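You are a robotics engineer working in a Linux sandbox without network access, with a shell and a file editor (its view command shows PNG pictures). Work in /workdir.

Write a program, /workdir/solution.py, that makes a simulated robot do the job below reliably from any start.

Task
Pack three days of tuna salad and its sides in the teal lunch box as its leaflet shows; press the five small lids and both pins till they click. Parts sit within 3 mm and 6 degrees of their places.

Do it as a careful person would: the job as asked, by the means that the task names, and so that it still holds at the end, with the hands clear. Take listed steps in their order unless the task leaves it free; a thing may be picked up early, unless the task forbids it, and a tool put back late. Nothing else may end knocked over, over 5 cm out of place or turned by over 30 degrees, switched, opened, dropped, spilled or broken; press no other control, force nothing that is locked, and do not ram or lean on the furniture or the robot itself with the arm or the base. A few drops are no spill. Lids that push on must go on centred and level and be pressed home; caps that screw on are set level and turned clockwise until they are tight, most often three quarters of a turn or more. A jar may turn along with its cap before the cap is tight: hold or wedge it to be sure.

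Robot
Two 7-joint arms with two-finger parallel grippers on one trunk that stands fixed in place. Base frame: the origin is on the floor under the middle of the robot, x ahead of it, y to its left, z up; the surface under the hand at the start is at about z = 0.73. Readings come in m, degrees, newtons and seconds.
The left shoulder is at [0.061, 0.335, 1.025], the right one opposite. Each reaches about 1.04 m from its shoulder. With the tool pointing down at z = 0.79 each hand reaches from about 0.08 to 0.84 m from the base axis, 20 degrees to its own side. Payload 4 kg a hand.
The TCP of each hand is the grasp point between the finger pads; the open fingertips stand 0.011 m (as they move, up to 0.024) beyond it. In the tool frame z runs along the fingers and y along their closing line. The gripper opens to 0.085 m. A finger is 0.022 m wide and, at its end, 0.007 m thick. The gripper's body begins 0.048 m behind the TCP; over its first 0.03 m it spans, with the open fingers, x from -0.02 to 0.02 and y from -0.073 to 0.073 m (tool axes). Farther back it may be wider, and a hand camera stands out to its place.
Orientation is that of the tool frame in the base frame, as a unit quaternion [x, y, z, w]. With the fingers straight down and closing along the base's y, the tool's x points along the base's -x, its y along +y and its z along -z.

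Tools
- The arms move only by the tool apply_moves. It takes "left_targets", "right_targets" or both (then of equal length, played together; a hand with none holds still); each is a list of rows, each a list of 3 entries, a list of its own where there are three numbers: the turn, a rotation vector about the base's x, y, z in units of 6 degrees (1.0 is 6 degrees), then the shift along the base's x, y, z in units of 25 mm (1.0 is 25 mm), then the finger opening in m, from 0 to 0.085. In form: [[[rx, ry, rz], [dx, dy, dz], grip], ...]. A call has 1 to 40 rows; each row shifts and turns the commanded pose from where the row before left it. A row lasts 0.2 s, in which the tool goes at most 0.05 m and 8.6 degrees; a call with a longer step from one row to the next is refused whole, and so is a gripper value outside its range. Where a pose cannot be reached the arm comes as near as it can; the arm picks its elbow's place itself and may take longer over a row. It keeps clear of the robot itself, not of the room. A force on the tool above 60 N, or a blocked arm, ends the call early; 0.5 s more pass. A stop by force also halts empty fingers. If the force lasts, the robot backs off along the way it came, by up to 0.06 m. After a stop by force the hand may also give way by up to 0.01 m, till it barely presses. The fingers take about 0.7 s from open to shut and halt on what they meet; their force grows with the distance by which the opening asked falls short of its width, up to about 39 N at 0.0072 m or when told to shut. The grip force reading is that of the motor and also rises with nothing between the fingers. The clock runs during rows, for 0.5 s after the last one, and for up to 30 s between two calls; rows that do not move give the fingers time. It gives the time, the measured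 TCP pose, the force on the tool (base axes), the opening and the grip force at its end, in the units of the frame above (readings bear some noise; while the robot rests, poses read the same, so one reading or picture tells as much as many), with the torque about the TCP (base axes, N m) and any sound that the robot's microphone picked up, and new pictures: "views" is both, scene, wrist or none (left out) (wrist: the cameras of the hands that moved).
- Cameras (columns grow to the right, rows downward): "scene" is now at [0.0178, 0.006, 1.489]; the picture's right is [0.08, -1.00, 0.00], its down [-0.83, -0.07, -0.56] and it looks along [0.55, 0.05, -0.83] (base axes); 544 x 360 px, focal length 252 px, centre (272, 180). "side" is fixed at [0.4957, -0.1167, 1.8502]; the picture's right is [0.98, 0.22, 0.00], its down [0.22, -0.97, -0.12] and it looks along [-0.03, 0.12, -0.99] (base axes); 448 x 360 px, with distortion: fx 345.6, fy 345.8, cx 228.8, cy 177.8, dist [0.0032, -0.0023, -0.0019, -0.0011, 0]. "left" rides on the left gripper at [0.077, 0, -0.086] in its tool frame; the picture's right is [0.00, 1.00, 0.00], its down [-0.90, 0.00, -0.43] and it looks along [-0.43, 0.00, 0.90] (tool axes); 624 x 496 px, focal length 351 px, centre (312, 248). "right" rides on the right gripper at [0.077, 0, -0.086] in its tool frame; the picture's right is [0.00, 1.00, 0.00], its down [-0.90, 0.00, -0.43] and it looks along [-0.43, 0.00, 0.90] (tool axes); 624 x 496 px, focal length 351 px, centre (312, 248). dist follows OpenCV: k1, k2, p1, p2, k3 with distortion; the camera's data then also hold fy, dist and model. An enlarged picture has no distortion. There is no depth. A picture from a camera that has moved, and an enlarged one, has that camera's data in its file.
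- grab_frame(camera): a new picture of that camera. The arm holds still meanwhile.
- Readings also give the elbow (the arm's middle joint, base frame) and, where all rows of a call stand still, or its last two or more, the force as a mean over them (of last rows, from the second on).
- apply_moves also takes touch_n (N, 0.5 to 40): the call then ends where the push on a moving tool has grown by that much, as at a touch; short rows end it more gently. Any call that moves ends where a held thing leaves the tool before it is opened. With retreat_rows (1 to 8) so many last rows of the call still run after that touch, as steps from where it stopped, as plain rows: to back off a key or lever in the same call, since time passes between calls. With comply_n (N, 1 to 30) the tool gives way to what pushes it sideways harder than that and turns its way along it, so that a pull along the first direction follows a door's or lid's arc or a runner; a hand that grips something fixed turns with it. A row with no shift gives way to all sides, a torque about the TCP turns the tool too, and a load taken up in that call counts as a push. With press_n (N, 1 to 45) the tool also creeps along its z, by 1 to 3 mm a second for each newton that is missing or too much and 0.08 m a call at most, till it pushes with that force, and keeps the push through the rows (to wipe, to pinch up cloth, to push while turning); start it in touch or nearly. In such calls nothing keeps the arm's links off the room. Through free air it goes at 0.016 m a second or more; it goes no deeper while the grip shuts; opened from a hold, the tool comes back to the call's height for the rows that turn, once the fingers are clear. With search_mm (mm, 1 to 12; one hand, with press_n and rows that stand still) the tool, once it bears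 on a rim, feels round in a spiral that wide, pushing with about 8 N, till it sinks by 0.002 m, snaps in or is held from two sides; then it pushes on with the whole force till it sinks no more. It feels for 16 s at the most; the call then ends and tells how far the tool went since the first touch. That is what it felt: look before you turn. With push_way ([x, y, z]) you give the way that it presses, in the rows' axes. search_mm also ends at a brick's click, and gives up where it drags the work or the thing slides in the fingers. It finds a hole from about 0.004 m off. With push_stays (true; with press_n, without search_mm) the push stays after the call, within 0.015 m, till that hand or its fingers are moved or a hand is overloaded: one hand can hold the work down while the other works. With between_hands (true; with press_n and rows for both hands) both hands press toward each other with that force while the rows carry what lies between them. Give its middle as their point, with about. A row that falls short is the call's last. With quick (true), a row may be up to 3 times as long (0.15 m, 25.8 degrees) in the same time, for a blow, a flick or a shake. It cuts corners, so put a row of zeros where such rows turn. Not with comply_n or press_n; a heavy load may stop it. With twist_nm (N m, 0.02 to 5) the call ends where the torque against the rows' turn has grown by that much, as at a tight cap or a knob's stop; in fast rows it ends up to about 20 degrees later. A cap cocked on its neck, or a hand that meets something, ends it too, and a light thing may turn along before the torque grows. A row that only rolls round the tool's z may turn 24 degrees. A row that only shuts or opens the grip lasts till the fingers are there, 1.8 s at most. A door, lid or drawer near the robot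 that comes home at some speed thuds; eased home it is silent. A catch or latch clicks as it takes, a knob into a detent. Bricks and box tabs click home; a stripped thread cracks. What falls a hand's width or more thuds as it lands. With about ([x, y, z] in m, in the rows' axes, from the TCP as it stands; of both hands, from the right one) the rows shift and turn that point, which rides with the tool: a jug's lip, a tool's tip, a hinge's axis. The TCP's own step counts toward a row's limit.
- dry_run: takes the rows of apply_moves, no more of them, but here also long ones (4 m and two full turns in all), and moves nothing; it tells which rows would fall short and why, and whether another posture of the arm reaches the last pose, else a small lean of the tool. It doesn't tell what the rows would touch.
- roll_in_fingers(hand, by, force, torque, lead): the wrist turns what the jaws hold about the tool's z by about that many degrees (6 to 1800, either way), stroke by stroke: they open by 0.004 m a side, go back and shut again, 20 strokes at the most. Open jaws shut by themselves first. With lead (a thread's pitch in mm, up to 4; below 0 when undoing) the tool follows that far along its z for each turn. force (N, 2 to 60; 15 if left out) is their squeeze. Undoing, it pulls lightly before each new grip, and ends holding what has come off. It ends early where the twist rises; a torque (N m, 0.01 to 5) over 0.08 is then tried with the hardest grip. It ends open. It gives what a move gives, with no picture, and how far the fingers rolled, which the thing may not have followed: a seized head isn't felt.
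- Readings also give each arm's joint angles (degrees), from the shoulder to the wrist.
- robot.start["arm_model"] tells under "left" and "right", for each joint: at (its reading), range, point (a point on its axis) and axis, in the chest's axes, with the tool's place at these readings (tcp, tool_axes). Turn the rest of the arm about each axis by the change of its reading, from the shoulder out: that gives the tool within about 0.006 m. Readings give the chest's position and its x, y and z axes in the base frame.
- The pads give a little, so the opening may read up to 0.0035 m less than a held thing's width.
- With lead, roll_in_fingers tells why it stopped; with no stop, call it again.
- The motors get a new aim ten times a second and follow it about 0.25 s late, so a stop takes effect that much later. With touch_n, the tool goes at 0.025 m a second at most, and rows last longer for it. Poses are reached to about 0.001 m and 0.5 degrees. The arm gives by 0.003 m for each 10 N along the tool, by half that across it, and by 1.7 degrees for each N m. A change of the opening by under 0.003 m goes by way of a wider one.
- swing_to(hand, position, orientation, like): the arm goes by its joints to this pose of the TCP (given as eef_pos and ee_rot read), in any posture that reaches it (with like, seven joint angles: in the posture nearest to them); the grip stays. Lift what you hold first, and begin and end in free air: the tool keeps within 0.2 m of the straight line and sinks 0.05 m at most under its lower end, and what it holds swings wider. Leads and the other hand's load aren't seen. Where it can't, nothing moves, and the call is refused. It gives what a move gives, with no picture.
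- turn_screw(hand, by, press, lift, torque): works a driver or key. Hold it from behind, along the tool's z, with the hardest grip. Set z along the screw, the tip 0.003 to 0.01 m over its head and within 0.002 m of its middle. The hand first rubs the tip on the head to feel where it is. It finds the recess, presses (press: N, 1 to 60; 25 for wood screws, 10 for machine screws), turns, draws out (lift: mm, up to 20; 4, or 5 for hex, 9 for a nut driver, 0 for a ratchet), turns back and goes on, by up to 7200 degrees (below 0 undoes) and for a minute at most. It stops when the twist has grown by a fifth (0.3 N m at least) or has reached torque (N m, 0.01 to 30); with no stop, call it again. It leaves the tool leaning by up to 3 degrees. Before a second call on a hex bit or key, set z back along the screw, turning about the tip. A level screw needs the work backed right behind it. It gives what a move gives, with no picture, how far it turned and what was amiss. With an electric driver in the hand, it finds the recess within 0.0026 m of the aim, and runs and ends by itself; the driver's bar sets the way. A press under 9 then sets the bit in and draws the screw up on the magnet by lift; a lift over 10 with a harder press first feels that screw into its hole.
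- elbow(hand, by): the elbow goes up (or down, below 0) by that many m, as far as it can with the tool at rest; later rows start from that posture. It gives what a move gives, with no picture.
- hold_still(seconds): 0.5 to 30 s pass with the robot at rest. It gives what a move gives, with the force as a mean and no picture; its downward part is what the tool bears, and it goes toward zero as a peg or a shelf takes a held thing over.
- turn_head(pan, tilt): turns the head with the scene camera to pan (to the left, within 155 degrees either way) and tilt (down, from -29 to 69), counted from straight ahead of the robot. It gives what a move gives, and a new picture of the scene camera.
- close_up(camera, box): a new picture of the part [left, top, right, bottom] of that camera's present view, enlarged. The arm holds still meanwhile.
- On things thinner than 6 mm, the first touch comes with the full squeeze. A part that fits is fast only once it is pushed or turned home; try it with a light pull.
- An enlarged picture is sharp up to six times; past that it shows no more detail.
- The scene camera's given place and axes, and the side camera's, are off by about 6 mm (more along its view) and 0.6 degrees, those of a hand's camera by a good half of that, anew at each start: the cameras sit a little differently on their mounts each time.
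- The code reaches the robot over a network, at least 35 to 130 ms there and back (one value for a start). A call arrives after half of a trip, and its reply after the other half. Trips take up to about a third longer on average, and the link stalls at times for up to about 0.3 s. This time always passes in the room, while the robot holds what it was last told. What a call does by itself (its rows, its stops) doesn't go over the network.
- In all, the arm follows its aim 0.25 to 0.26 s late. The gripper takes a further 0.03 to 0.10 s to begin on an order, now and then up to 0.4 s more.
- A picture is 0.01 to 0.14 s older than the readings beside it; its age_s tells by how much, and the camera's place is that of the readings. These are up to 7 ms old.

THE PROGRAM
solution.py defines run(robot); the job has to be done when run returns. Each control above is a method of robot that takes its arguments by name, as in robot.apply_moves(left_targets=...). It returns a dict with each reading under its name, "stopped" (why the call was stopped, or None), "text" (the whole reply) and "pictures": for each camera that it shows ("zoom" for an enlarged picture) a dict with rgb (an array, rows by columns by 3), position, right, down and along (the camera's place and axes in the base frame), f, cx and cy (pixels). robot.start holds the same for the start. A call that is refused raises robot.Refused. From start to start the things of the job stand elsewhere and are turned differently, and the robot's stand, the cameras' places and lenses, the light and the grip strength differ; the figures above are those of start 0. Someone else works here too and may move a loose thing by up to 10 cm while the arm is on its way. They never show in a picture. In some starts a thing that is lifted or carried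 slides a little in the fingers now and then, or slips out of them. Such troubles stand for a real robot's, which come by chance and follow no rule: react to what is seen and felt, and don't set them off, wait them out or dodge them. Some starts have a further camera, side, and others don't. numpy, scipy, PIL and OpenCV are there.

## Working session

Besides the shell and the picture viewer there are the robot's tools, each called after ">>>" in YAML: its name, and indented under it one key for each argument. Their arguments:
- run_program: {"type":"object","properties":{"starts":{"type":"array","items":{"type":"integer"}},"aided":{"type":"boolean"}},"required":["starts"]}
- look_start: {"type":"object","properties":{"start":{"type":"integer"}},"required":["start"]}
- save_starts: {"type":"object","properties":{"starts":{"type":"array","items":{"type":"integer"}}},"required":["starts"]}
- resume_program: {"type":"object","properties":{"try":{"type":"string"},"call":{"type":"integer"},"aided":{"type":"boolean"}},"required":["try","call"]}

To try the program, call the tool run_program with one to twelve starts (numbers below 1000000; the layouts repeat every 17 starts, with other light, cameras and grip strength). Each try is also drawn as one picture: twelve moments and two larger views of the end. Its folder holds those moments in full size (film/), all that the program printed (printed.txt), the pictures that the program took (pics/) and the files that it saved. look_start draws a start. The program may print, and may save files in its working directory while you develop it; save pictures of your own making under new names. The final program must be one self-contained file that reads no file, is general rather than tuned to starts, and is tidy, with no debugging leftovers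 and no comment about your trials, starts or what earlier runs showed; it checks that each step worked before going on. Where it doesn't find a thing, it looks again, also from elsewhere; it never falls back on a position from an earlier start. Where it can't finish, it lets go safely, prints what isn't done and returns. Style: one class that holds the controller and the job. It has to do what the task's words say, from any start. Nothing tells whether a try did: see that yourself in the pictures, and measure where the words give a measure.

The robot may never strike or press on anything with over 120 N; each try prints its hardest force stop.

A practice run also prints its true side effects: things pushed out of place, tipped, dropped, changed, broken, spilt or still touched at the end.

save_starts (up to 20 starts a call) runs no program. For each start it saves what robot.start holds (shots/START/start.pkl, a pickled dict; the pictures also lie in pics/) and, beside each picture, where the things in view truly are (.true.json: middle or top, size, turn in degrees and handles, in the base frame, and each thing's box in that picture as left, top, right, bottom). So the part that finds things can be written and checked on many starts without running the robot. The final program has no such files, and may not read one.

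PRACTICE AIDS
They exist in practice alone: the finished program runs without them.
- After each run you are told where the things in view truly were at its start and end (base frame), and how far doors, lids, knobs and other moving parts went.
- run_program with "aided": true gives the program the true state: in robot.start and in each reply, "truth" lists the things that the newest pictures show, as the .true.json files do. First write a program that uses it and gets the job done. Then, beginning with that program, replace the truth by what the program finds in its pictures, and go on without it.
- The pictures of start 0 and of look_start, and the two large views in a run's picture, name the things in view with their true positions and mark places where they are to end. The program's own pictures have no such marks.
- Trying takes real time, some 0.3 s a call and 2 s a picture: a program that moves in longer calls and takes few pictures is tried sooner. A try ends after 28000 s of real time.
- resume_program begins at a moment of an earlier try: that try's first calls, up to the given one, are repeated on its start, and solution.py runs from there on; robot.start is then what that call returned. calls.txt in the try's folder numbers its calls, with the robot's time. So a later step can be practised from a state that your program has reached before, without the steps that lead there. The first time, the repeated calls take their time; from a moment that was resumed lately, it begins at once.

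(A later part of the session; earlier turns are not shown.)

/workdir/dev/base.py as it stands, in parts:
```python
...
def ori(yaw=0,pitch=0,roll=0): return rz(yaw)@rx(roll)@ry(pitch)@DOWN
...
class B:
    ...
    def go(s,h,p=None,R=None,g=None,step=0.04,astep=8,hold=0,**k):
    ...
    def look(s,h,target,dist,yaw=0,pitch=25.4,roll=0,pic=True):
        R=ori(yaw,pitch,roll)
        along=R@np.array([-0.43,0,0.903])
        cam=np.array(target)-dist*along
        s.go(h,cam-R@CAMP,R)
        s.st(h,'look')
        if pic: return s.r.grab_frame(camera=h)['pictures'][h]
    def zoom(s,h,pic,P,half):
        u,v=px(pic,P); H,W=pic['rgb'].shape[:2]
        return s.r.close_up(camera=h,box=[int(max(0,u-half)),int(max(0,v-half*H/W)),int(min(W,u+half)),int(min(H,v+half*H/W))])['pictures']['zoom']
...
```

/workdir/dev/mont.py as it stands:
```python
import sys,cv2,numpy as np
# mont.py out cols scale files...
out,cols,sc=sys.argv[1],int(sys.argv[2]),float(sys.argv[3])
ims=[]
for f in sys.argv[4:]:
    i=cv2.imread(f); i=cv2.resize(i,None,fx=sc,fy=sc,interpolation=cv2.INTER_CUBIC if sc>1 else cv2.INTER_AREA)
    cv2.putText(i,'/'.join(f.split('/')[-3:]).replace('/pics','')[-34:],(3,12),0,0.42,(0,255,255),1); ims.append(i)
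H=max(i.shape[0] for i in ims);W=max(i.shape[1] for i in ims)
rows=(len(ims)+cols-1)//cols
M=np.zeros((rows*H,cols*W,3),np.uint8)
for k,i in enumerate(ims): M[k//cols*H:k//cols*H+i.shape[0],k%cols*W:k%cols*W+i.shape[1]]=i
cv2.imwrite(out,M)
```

View /tmp/z.png

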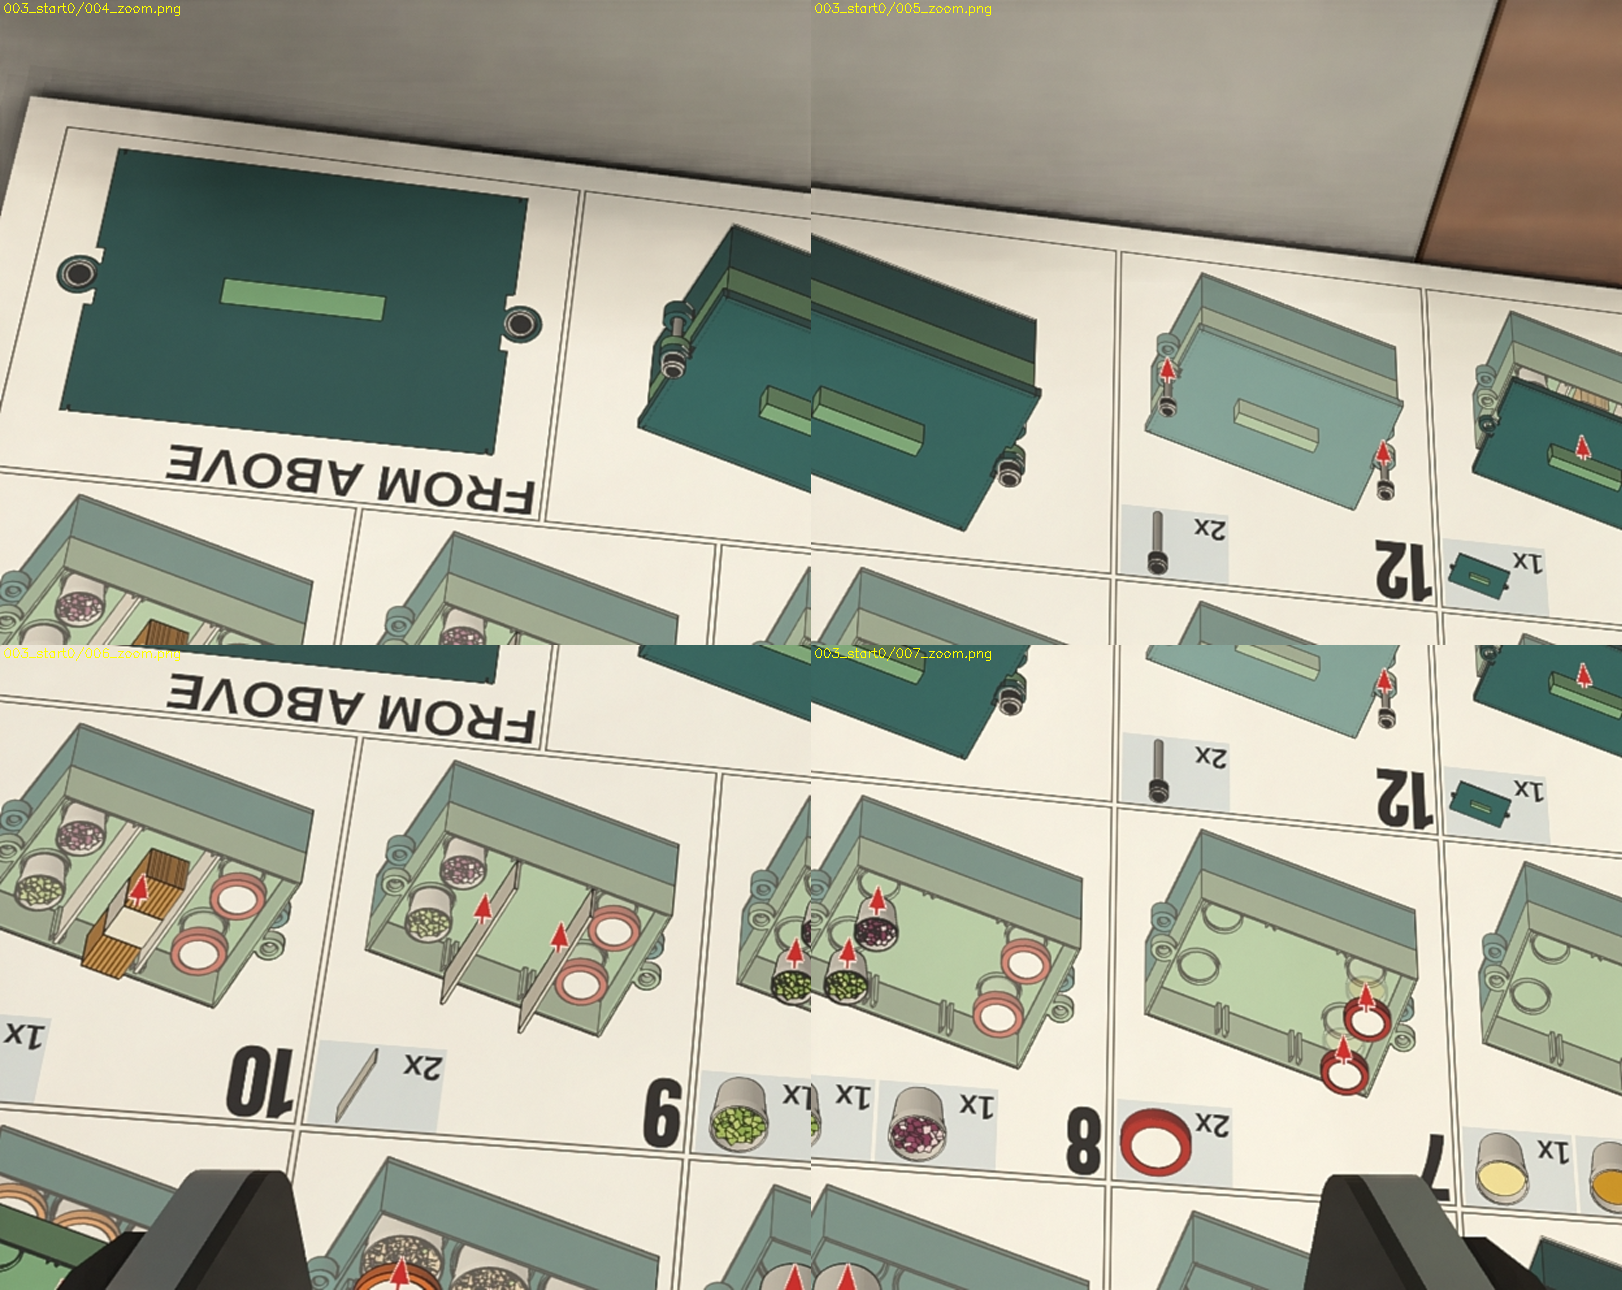

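View /tmp/y.png

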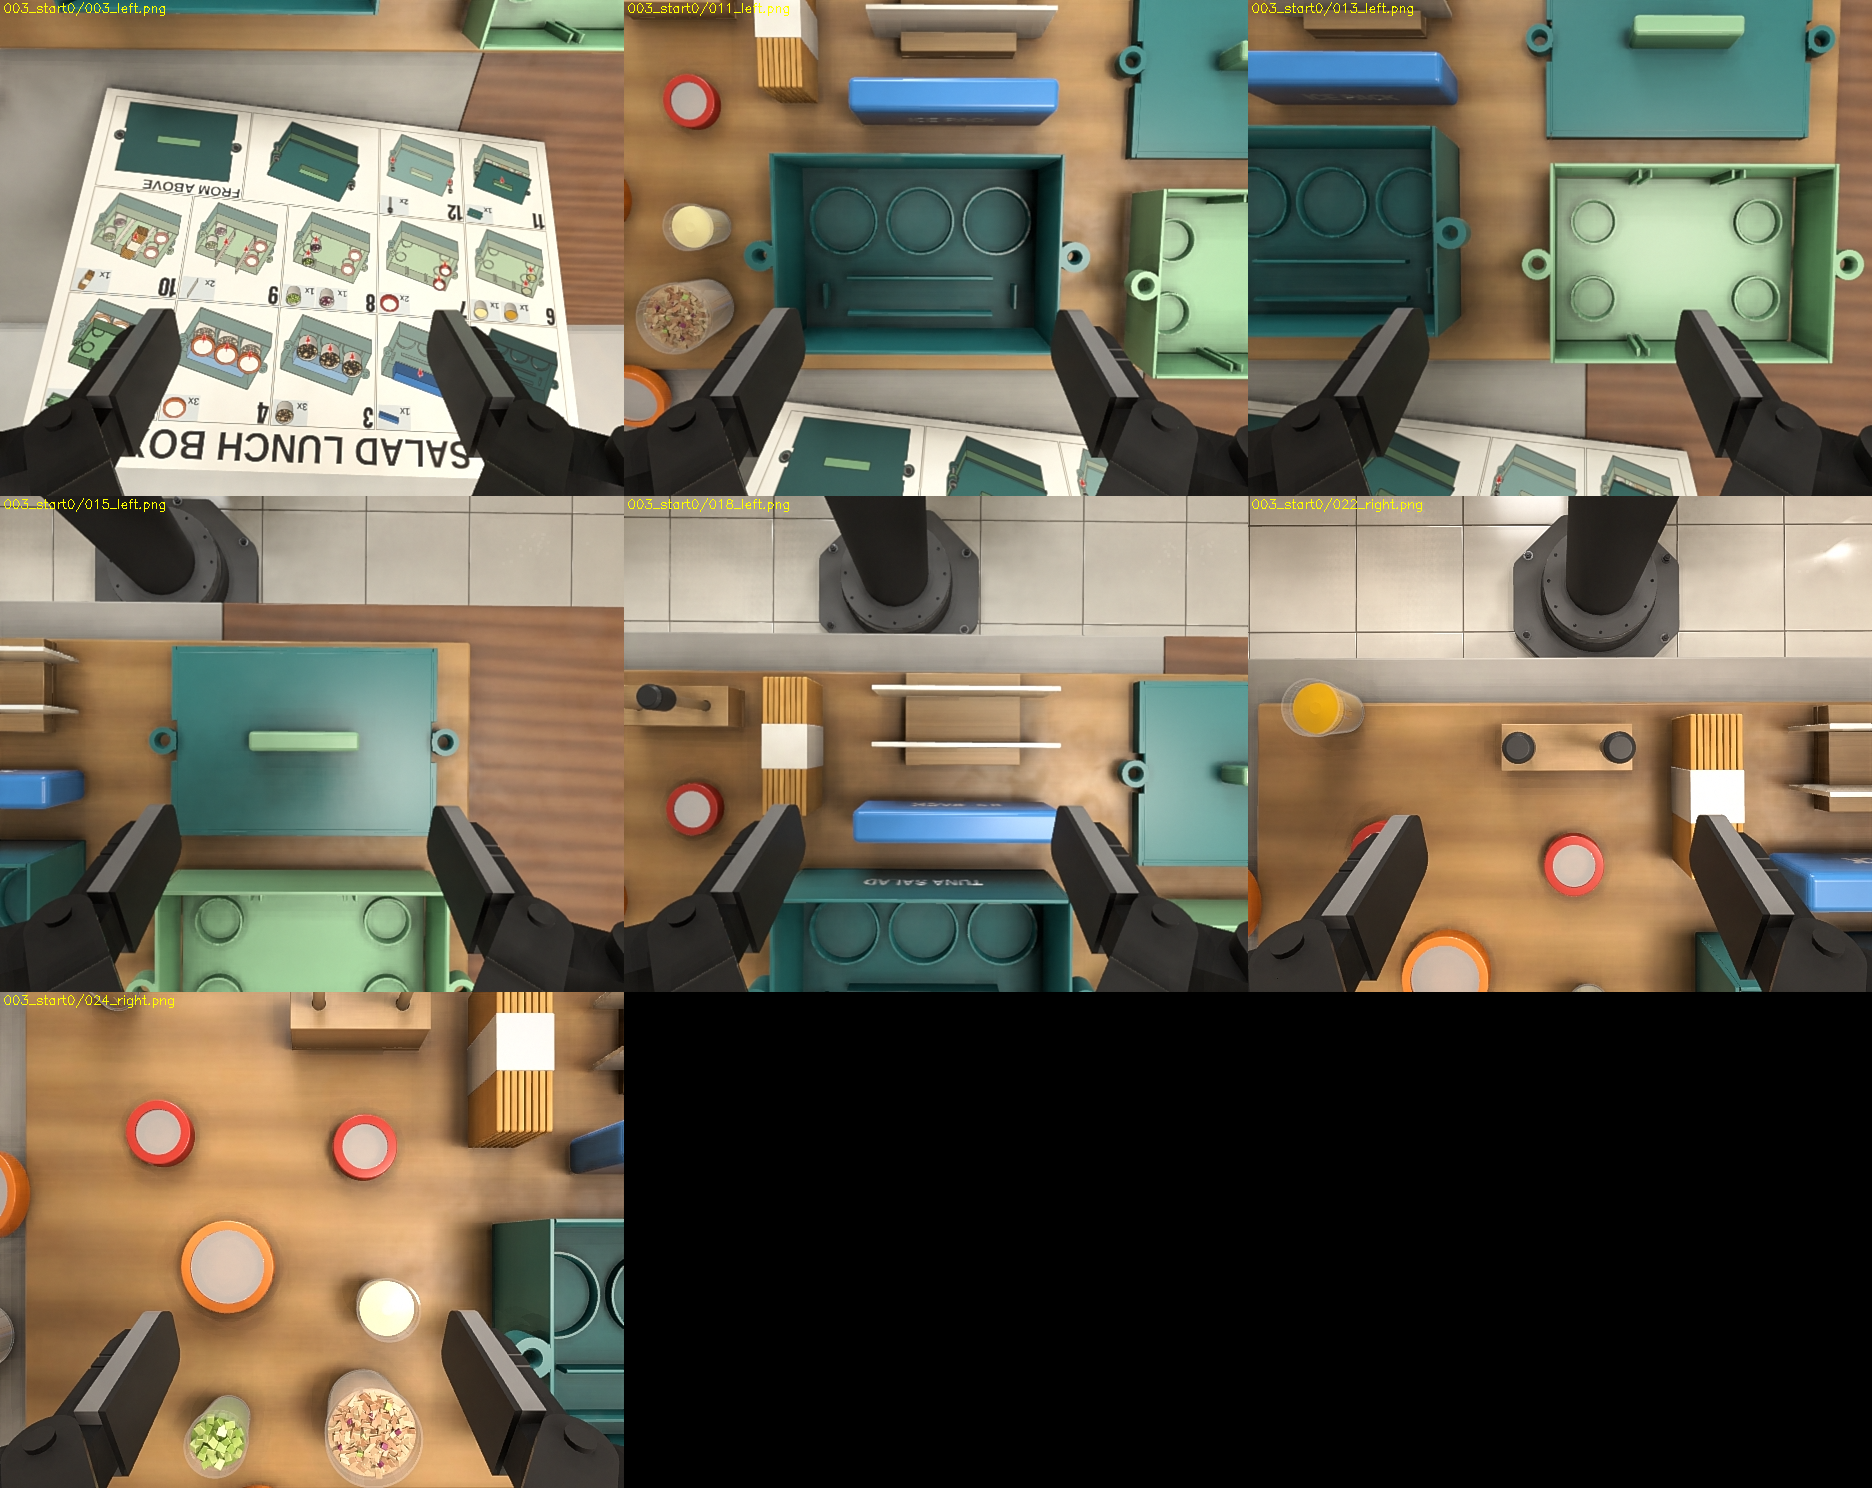

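```bash
cd /workdir; cat > dev/e1.py <<'E'
def run(robot):
    b=B(robot)
    L='left'
    b.go(L,[0.55,0.15,1.0])
    p=b.look(L,[0.83,0.22,0.87],0.30,pitch=-20)
    for box in ([330,170,480,290],[230,170,380,290],[330,250,480,370],[200,270,400,430]):
        robot.close_up(camera=L,box=box)
    b.go(L,[0.45,0.3,1.0],ori())
    p=b.look(L,[0.602,0.21,0.78],0.28,pitch=-35)
    b.zoom(L,p,[0.61,0.235,0.78],70)
    p=b.look(L,[0.452,0.26,0.76],0.28,pitch=-35)
    b.zoom(L,p,[0.452,0.26,0.76],70)
    b.zoom(L,p,[0.41,0.125,0.76],100)
    b.go(L,[0.45,0.35,1.0],ori())
    R='right'
    p=b.look(R,[0.40,-0.10,0.79],0.26,pitch=-45)
    b.zoom(R,p,[0.405,-0.10,0.785],100)
    b.zoom(R,p,[0.377,-0.252,0.76],60)
    p=b.look(R,[0.58,-0.13,0.77],0.28,pitch=-45)
    b.zoom(R,p,[0.56,-0.178,0.75],60)
    b.zoom(R,p,[0.62,-0.085,0.76],70)
    b.zoom(R,p,[0.485,-0.095,0.75],60)
E
cat dev/base.py dev/e1.py > solution.py
```

```text
(no output)
```

>>> run_program:
  starts: [0]

```text
start 0: the program ran to its end; ended at 19 s after 25 calls; force stops 0; side effects: none; picture: runs/004_start0/film.png
truly, at the start (base frame, m): teal lunch box middle [0.602, 0.095, 0.771], turned -90.0 degrees; ice pack middle [0.488, 0.12, 0.764], turned -90.0 degrees; tuna salad tub middle [0.652, -0.09, 0.762], turned -90.0 degrees; tuna salad tub middle [0.609, -0.354, 0.75], turned 131.0 degrees; tuna salad tub middle [0.738, -0.285, 0.75], turned -152.0 degrees; green upper tier middle [0.624, 0.37, 0.765], turned -90.0 degrees; tier divider middle [0.39, 0.125, 0.765], turned 0.0 degrees; tier divider middle [0.43, 0.125, 0.765], turned 0.0 degrees; mayonnaise pot middle [0.583, -0.08, 0.759], turned 84.0 degrees; mustard pot middle [0.377, -0.252, 0.759], turned 72.0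 degrees; diced celery pot middle [0.66, -0.179, 0.759], turned -86.0 degrees; diced onion pot middle [0.38, -0.361, 0.747], turned 52.0 degrees; cracker stack middle [0.432, -0.005, 0.761], turned -90.0 degrees; lunch box lid middle [0.452, 0.37, 0.758], turned -90.0 degrees; salad tub lid middle [0.735, -0.16, 0.741], turned -5.0 degrees; salad tub lid middle [0.56, -0.178, 0.747], turned -90.0 degrees
truly, at the end (base frame, m): teal lunch box middle [0.602, 0.095, 0.771], turned -90.0 degrees; ice pack middle [0.488, 0.12, 0.764], turned -90.0 degrees; tuna salad tub middle [0.652, -0.09, 0.762], turned -90.0 degrees; tuna salad tub middle [0.609, -0.354, 0.75], turned 131.0 degrees; tuna salad tub middle [0.738, -0.285, 0.75], turned -152.0 degrees; green upper tier middle [0.624, 0.37, 0.765], turned -90.0 degrees; tier divider middle [0.39, 0.125, 0.765], turned 0.0 degrees; tier divider middle [0.43, 0.125, 0.765], turned 0.0 degrees; mayonnaise pot middle [0.583, -0.08, 0.759], turned 84.0 degrees; mustard pot middle [0.377, -0.252, 0.759], turned 72.0 degrees; diced celery pot middle [0.66, -0.179, 0.759], turned -86.0 degrees; diced onion pot middle [0.38, -0.361, 0.747], turned 52.0 degrees; cracker stack middle [0.432, -0.005, 0.761], turned -90.0 degrees; lunch box lid middle [0.452, 0.37, 0.758], turned -90.0 degrees; salad tub lid middle [0.735, -0.16, 0.741], turned -5.0 degrees; salad tub lid middle [0.56, -0.178, 0.747], turned -90.0 degrees
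look t 2.5 p [0.7195 0.2224 1.025 ] rv [  0.2 -19.9  -0.1] F [1.2, -0.1, -0.6] T [0.02, 0.01, 0.03] w 0.0849 0.0
look t 8.3 p [0.4691 0.2079 0.8915] rv [  0.3 -35.    0. ] F [0.3, 0.3, -0.8] T [0.01, -0.01, 0.02] w 0.0849 0.0
look t 10.0 p [0.4189 0.2256 0.8853] rv [  0.3 -35.    0.1] F [0.6, 0.4, -0.6] T [0.02, 0.01, -0.01] w 0.0849 0.1
look t 16.6 p [ 0.3367 -0.1682  0.9205] rv [ -0.3 -32.4   0. ] F [-0.2, 0.7, 0.8] T [0.0, -0.01, 0.02] w 0.0848 0.1
look t 19.1 p [ 0.432  -0.1285  0.8575] rv [  0.  -44.9  -0.2] F [0.4, -0.7, 0.6] T [0.01, 0.0, 0.0] w 0.0848 0.1
```

```bash
cd /workdir; d=$(ls -d runs/* | tail -1); Z=($d/pics/*zoom.png); python3 dev/mont.py /tmp/z.png 2 1.2 ${Z[@]:0:4};  python3 dev/mont.py /tmp/y.png 3 1 ${Z[@]:4}
```

```text
(no output)
```

View /tmp/z.png

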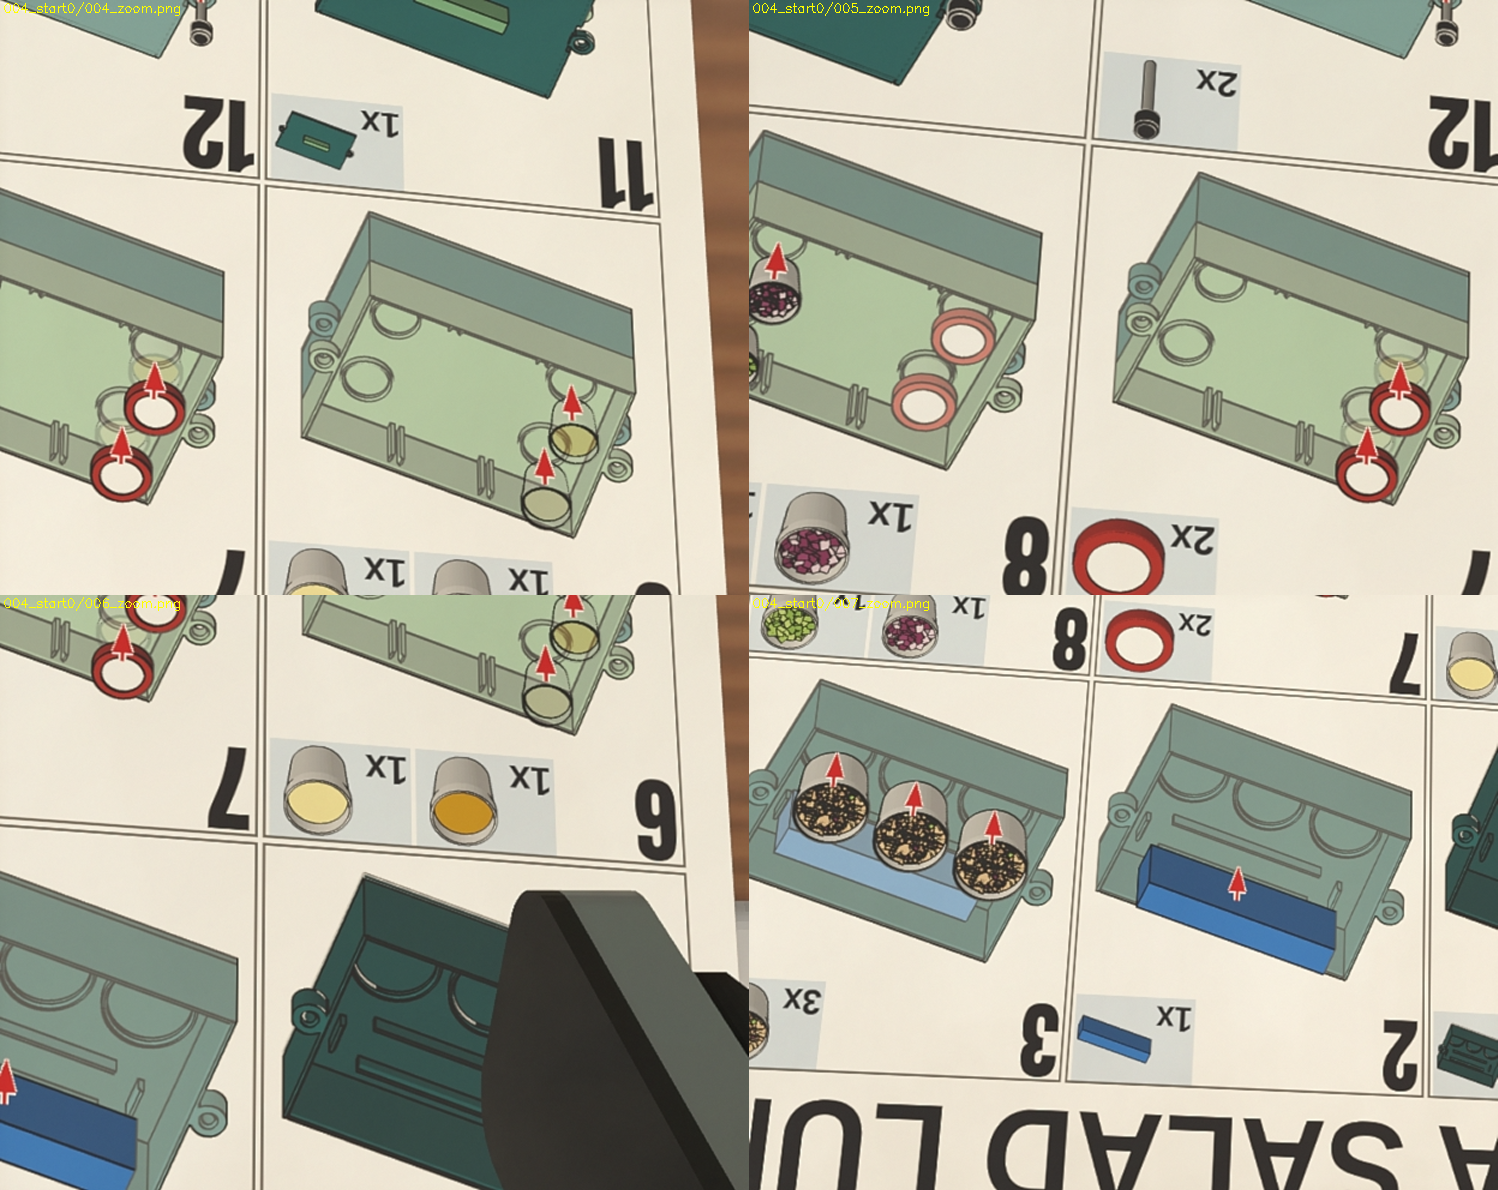

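View /tmp/y.png

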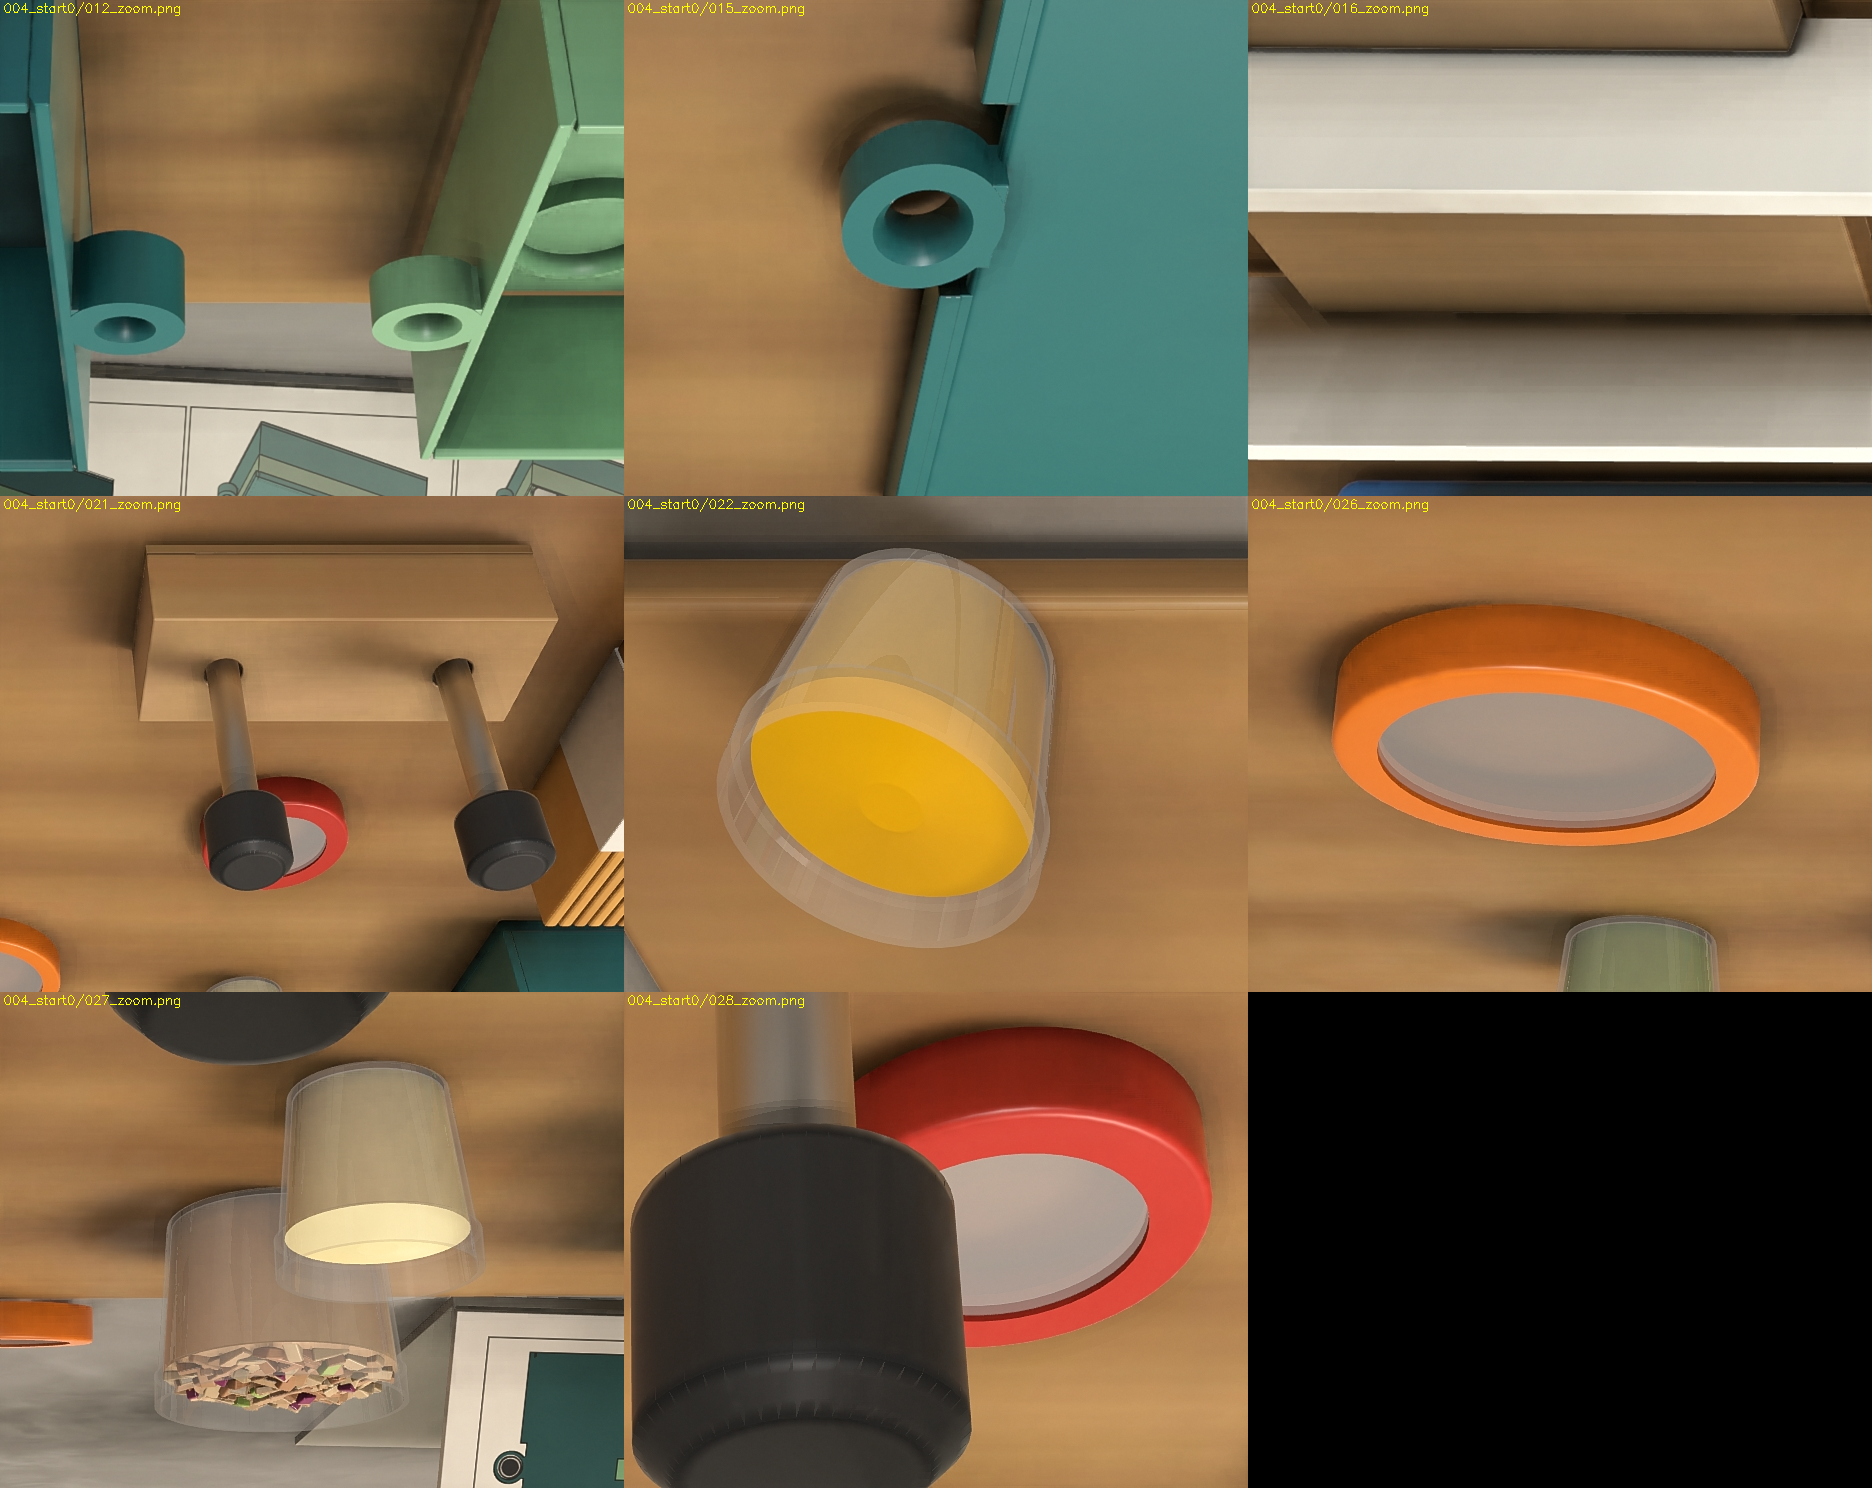

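```bash
cd /workdir
cat > dev/e1.py <<'E'
def run(robot):
    b=B(robot)
    L='left'; R='right'
    b.go(R,[0.45,-0.42,1.02])
    for T,views in (([0.602,0.095,0.78],[(0,15,.27),(0,-15,.27),(45,0,.27),(90,0,.25),(90,25,.25),(135,10,.27),(180,15,.27)]),
                    ([0.624,0.37,0.77],[(180,15,.25),(90,0,.25),(90,25,.25),(0,15,.25),(0,-15,.25)]),
                    ([0.452,0.37,0.76],[(0,25,.25),(0,-10,.25),(90,0,.25)]),
                    ([0.44,0.08,0.77],[(90,0,.25),(90,25,.25),(0,25,.25),(0,-10,.25)])):
        for yaw,pitch,d in views:
            if abs(yaw-90)>60 and False: pass
            p=b.look(L,T,d,yaw=yaw,pitch=pitch)
            if pitch>=15: b.zoom(L,p,T,170)
    b.go(L,[0.45,0.4,1.0],ori())
    for T,views in (([0.60,-0.13,0.76],[(0,15,.2),(0,-15,.2),(-60,0,.2),(-120,10,.2)]),
                    ([0.44,-0.13,0.78],[(-120,10,.24),(-60,0,.24),(0,25,.24),(0,-10,.24)])):
        for yaw,pitch,d in views:
            p=b.look(R,T,d,yaw=yaw,pitch=pitch)
            b.zoom(R,p,T,170)
E
cat dev/base.py dev/e1.py > solution.py
```

```text
(no output)
```

>>> run_program:
  starts: [0]

```text
start 0: the program crashed; ended at 51 s after 64 calls; force stops 0; side effects: none; picture: runs/005_start0/film.png
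truly, at the start (base frame, m): teal lunch box middle [0.602, 0.095, 0.771], turned -90.0 degrees; ice pack middle [0.488, 0.12, 0.764], turned -90.0 degrees; tuna salad tub middle [0.652, -0.09, 0.762], turned -90.0 degrees; tuna salad tub middle [0.609, -0.354, 0.75], turned 131.0 degrees; tuna salad tub middle [0.738, -0.285, 0.75], turned -152.0 degrees; green upper tier middle [0.624, 0.37, 0.765], turned -90.0 degrees; tier divider middle [0.39, 0.125, 0.765], turned 0.0 degrees; tier divider middle [0.43, 0.125, 0.765], turned 0.0 degrees; mayonnaise pot middle [0.583, -0.08, 0.759], turned 84.0 degrees; mustard pot middle [0.377, -0.252, 0.759], turned 72.0 degrees; diced celery pot middle [0.66, -0.179, 0.759], turned -86.0 degrees; diced onion pot middle [0.38, -0.361, 0.747], turned 52.0 degrees; cracker stack middle [0.432, -0.005, 0.761], turned -90.0 degrees; lunch box lid middle [0.452, 0.37, 0.758], turned -90.0 degrees; salad tub lid middle [0.735, -0.16, 0.741], turned -5.0 degrees; salad tub lid middle [0.56, -0.178, 0.747], turned -90.0 degrees
truly, at the end (base frame, m): teal lunch box middle [0.602, 0.095, 0.771], turned -90.0 degrees; ice pack middle [0.488, 0.12, 0.764], turned -90.0 degrees; tuna salad tub middle [0.652, -0.09, 0.762], turned -90.0 degrees; tuna salad tub middle [0.609, -0.354, 0.75], turned 131.0 degrees; tuna salad tub middle [0.738, -0.285, 0.75], turned -152.0 degrees; green upper tier middle [0.624, 0.37, 0.765], turned -90.0 degrees; tier divider middle [0.39, 0.125, 0.765], turned 0.0 degrees; tier divider middle [0.43, 0.125, 0.765], turned 0.0 degrees; mayonnaise pot middle [0.583, -0.08, 0.759], turned 84.0 degrees; mustard pot middle [0.377, -0.252, 0.759], turned 72.0 degrees; diced celery pot middle [0.66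, -0.179, 0.759], turned -86.0 degrees; diced onion pot middle [0.38, -0.361, 0.747], turned 52.0 degrees; cracker stack middle [0.432, -0.005, 0.761], turned -90.0 degrees; lunch box lid middle [0.452, 0.37, 0.758], turned -90.0 degrees; salad tub lid middle [0.735, -0.16, 0.741], turned -5.0 degrees; salad tub lid middle [0.56, -0.178, 0.747], turned -90.0 degrees
01, -0.02, 0.0] w 0.0849 0.0
look t 23.4 p [0.6302 0.3704 0.9135] rv [-0.2 14.8  0. ] F [-0.8, 0.1, 0.6] T [0.0, 0.0, -0.01] w 0.0849 0.1
look t 25.2 p [0.5576 0.3708 0.8959] rv [  0.3 -14.9   0.1] F [0.6, -0.3, -0.4] T [-0.04, 0.03, 0.0] w 0.0849 0.0
look t 26.8 p [0.4839 0.3695 0.8994] rv [-0.1 24.8  0. ] F [0.1, 0.1, 0.4] T [0.01, 0.05, 0.04] w 0.0849 0.1
look t 28.5 p [0.3986 0.3688 0.8921] rv [ 0.  -9.9 -0.2] F [0.9, 0.4, 0.1] T [0.03, 0.01, -0.01] w 0.0849 0.1
look t 31.5 p [0.452  0.3401 0.8994] rv [ 0.   0.1 90.4] F [-0.8, -0.2, 0.1] T [-0.09, 0.0, -0.01] w 0.0849 0.1
look t 33.8 p [0.4427 0.0502 0.9116] rv [ 0.3 -0.1 89.9] F [-0.1, 0.2, -0.7] T [0.0, 0.02, 0.02] w 0.0849 0.1
look t 35.2 p [0.4389 0.1102 0.9096] rv [-19.8  19.6  88. ] F [0.2, 1.0, -0.9] T [-0.08, -0.02, -0.02] w 0.0849 0.1
look t 38.3 p [0.4694 0.0811 0.9089] rv [-0.2 25.4  0.3] F [-0.2, 0.3, 0.1] T [0.03, 0.01, 0.02] w 0.0849 0.1
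look t 40.0 p [0.3866 0.0817 0.9014] rv [  0.2 -10.3   0. ] F [0.1, -0.1, -0.4] T [-0.03, 0.04, -0.01] w 0.0849 0.1
look t 45.2 p [ 0.6169 -0.1284  0.8522] rv [-0.2 15.1 -0.1] F [-0.1, -0.4, -1.4] T [0.02, 0.04, 0.02] w 0.0848 0.0
look t 46.9 p [ 0.5648 -0.1317  0.85  ] rv [  0.3 -15.1  -0.1] F [-0.7, -0.1, 0.3] T [0.02, 0.01, 0.02] w 0.0848 0.1
look t 48.9 p [ 0.5786 -0.1266  0.8513] rv [  0.   -9.2 -24.1] F [-0.7, -0.4, 0.7] T [0.01, 0.03, -0.03] w 0.0848 0.1
look t 49.8 p [ 0.5786 -0.1265  0.8517] rv [ -0.1  -9.4 -24.6] F [-0.3, -0.1, 0.1] T [-0.01, 0.01, -0.02] w 0.0848 0.0
look t 50.7 p [ 0.5785 -0.1264  0.8517] rv [ -0.1  -9.2 -24.7] F [-0.5, 0.3, -0.2] T [0.02, -0.02, -0.01] w 0.0848 0.1
Traceback (most recent call last):
  File "solution.py", line 63, in run
    b.zoom(R,p,T,170)
    ~~~~~~^^^^^^^^^^^
  File "solution.py", line 42, in zoom
    return s.r.close_up(camera=h,box=[int(max(0,u-half)),int(max(0,v-half*H/W)),int(min(W,u+half)),int(min(H,v+half*H/W))])['pictures']['zoom']
           ~~~~~~~~~~~~^^^^^^^^^^^^^^^^^^^^^^^^^^^^^^^^^^^^^^^^^^^^^^^^^^^^^^^^^^^^^^^^^^^^^^^^^^^^^^^^^^^^^^^^^^^^^^^^^^^^
Refused: -15 is not a number from 0 to 496
```

```bash
cd /workdir; d=$(ls -d runs/* | tail -1); ls $d/pics/*.png | xargs -n1 basename | tr '\n' ' '; python3 - <<'E'
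import pickle,numpy as np
from scipy.spatial.transform import Rotation as Rot
for s in range(5):
    d=pickle.load(open(f'/workdir/shots/{s}/start.pkl','rb'))
    for h in('left','right'):
        R=Rot.from_quat(d[h+'_ee_rot']).as_matrix();p=d['pictures'][h]
        print(s,h,(R.T@(p['position']-d[h+'_eef_pos'])).round(4),(R.T@p['along']).round(4),(R.T@p['right']).round(4))
E
```

```text
000_left.png 000_right.png 000_scene.png 000_side.png 003_left.png 004_zoom.png 006_left.png 009_left.png 011_left.png 013_left.png 014_zoom.png 017_left.png 019_left.png 020_zoom.png 022_left.png 023_zoom.png 026_left.png 028_left.png 029_zoom.png 031_left.png 032_zoom.png 035_left.png 037_left.png 038_zoom.png 040_left.png 043_left.png 045_left.png 047_left.png 048_zoom.png 051_left.png 052_zoom.png 054_left.png 058_right.png 059_zoom.png 061_right.png 062_zoom.png 064_right.png 065_zoom.png 067_right.png 068_zoom.png 071_right.png 0 left [ 0.0764 -0.0004 -0.0865] [-4.293e-01 -2.000e-04  9.032e-01] [7.e-04 1.e+00 6.e-04]
0 right [ 0.0756  0.0006 -0.0864] [-0.4287 -0.0011  0.9035] [-4.e-04  1.e+00  1.e-03]
1 left [ 0.0766 -0.0001 -0.0862] [-4.311e-01  3.000e-04  9.023e-01] [1.2e-03 1.0e+00 2.0e-04]
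1 right [ 0.0763  0.0006 -0.0858] [-4.320e-01  8.000e-04  9.019e-01] [ 1.1e-03  1.0e+00 -3.0e-04]
2 left [ 0.0768  0.0004 -0.0866] [-4.302e-01  1.000e-04  9.028e-01] [-0.0019  1.     -0.001 ]
2 right [ 0.0779 -0.0001 -0.0859] [-4.310e-01  5.000e-04  9.023e-01] [-9.e-04  1.e+00 -9.e-04]
3 left [ 0.0772 -0.0002 -0.0862] [-4.306e-01 -1.000e-04  9.026e-01] [-7.e-04  1.e+00 -3.e-04]
3 right [ 0.0761 -0.001  -0.0862] [-0.4302  0.      0.9028] [-8.e-04  1.e+00 -3.e-04]
4 left [ 0.0774 -0.0001 -0.0863] [-0.4313 -0.0011  0.9022] [7.0e-04 1.0e+00 1.5e-03]
4 right [ 0.0765 -0.001  -0.0862] [-4.311e-01 -9.000e-04  9.024e-01] [8.0e-04 1.0e+00 1.4e-03]
```

```bash
cd /workdir; cat > dev/vis.py <<'E'
import numpy as np, cv2, json, glob
from scipy.spatial.transform import Rotation as Rot
from scipy.optimize import least_squares
def load(f):
    j=json.load(open(f[:-4]+'.json')); j['rgb']=cv2.imread(f)[:,:,::-1].copy(); j['file']=f
    for k in('position','right','down','along'): j[k]=np.array(j[k])
    return j
class Cam:
    def __init__(s,p,d=np.zeros(7)):
        R=np.stack([p['right'],p['down'],p['along']],1); U,_,V=np.linalg.svd(R); R=U@V
        s.R=R@Rot.from_rotvec(d[3:6]).as_matrix(); s.t=p['position']+R@d[:3]
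        s.f=p['f']*(1+(d[6] if len(d)>6 else 0)); s.c=np.array([p['cx'],p['cy']]); s.rgb=p['rgb']
    def px(s,P):
        q=(np.asarray(P)-s.t)@s.R; return s.c-OFF+s.f*q[...,:2]/q[...,2:]
    def ray(s,uv):
        uv=np.asarray(uv,float); q=np.concatenate([(uv+OFF-s.c)/s.f,np.ones(uv.shape[:-1]+(1,))],-1); return q@s.R.T
    def onz(s,uv,z):
        r=s.ray(uv); return s.t+r*((z-s.t[2])/r[...,2:])
    def ortho(s,c,half,z,res):
        # rows: -x (top = far), cols: -y (left = +y)
        hx,hy=half; xs=c[0]+hx-res*np.arange(int(2*hx/res)+1); ys=c[1]+hy-res*np.arange(int(2*hy/res)+1)
        P=np.stack(np.broadcast_arrays(xs[:,None],ys[None,:],z),-1); uv=s.px(P).astype(np.float32)
        return cv2.remap(s.rgb,uv[...,0],uv[...,1],cv2.INTER_CUBIC)
OFF=0.5
E
cat > /tmp/ba.py <<'E'
import sys; sys.path.insert(0,'/workdir/dev')
from vis import *
fs=sorted(glob.glob('/workdir/runs/00[345]_start0/pics/*_left.png'))
P=[load(f) for f in fs]; C=[Cam(p) for p in P]
sift=cv2.SIFT_create(contrastThreshold=0.015)
mask=np.full((496,624),255,np.uint8); mask[300:,:190]=0; mask[300:,420:]=0
K=[sift.detectAndCompute(cv2.cvtColor(p['rgb'],cv2.COLOR_RGB2GRAY),mask) for p in P]
M=[]
def tri(ca,cb,a,b):
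    ra=ca.ray(a);rb=cb.ray(b); n=np.cross(ra,rb); nn=np.linalg.norm(n,axis=1); bl=cb.t-ca.t
    gap=(n@bl)/nn; ta=np.einsum('ij,ij->i',np.cross(bl,rb),n)/nn**2; tb=np.einsum('ij,ij->i',np.cross(bl,ra),n)/nn**2
    return gap,ca.t+ra*ta[:,None],(ta+tb)/2
for i in range(len(P)):
    for j in range(i):
        if np.linalg.norm(C[i].t-C[j].t)<0.03: continue
        m=cv2.BFMatcher().knnMatch(K[i][1],K[j][1],k=2); m=[a for a,b in m if a.distance<0.65*b.distance]
        if len(m)<3: continue
        a=np.array([K[i][0][x.queryIdx].pt for x in m])-0.25;b=np.array([K[j][0][x.trainIdx].pt for x in m])-0.25
        g,X,d=tri(C[i],C[j],a,b); ok=(abs(g)<0.008)&(X[:,2]>0.72)&(X[:,2]<0.95)
        if ok.sum()>2: M.append((i,j,a[ok],b[ok]))
print(len(M),sum(len(m[2]) for m in M))
def res(d):
    C=[Cam(p,d) for p in P]; o=[]
    for i,j,a,b in M:
        g,X,dd=tri(C[i],C[j],a,b); o.append(g/dd*351)
    return np.concatenate(o)
for n in(6,7):
    r=least_squares(res,np.zeros(n),loss='cauchy',f_scale=0.5,x_scale=1e-3)
    print(r.x.round(5),np.median(abs(res(np.zeros(n)))),np.median(abs(r.fun)), np.sqrt(np.diag(np.linalg.inv(r.jac.T@r.jac))).round(5))
k=0
for i,j,a,b in M:
    e=r.fun[k:k+len(a)];k+=len(a)
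    if len(a)>25: print(i,j,len(a),np.median(e).round(2),np.median(abs(e-np.median(e))).round(2),end=' | ')
E
python3 /tmp/ba.py
```

```text
217 4914
[ 0.00182 -0.00107  0.00125 -0.00381  0.00518 -0.00592] 1.6734646186168083 0.38368504236682177 [0.00012 0.00013 0.00013 0.00037 0.00035 0.00023]
[ 0.00185 -0.00122  0.00058 -0.00434  0.00505 -0.00595  0.00226] 1.6734646186168083 0.3854102825917095 [0.00012 0.00016 0.00041 0.00047 0.00036 0.00023 0.00131]
1 0 78 -0.24 0.25 | 6 1 64 -0.33 0.28 | 7 0 94 0.22 0.25 | 7 1 345 1.43 0.14 | 7 6 94 0.22 0.25 | 8 0 54 -0.04 0.07 | 8 1 97 0.26 0.2 | 8 6 54 -0.04 0.07 | 8 7 119 -0.05 0.2 | 9 0 35 -0.09 0.14 | 9 1 76 0.21 0.24 | 9 6 35 -0.09 0.14 | 9 7 103 -0.07 0.23 | 9 8 237 -0.11 0.2 | 10 1 64 -0.33 0.28 | 10 7 72 0.17 0.28 | 10 8 52 -0.03 0.13 | 10 9 38 -0.09 0.13 | 12 0 126 -0.2 0.13 | 12 1 57 -0.42 0.17 | 12 6 126 -0.2 0.13 | 12 7 70 0.01 0.2 | 12 8 37 0.18 0.13 | 12 10 126 -0.2 0.13 | 12 11 28 -0.28 0.24 | 13 2 26 0.05 0.25 | 13 11 30 0.47 0.2 | 14 2 29 -0.01 0.19 | 14 11 32 0.55 0.21 | 14 13 32 -0.21 0.33 | 15 2 49 -0.18 0.35 | 15 11 45 -0.21 0.3 | 15 14 40 0.15 0.14 | 16 2 33 -0.1 0.27 | 16 11 33 -0.06 0.29 | 16 14 42 0.23 0.4 | 16 15 29 -0.07 0.16 | 17 2 26 0.0 0.43 | 17 15 39 0.1 0.22 | 17 16 46 -0.02 0.24 | 19 3 48 0.17 0.38 | 20 3 27 0.19 0.3 | 20 18 28 0.86 0.35 | 20 19 57 0.43 0.12 | 21 19 36 0.22 0.12 | 21 20 48 -0.03 0.14 | 22 1 40 1.13 0.2 | 22 7 35 0.09 0.12 | 
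```

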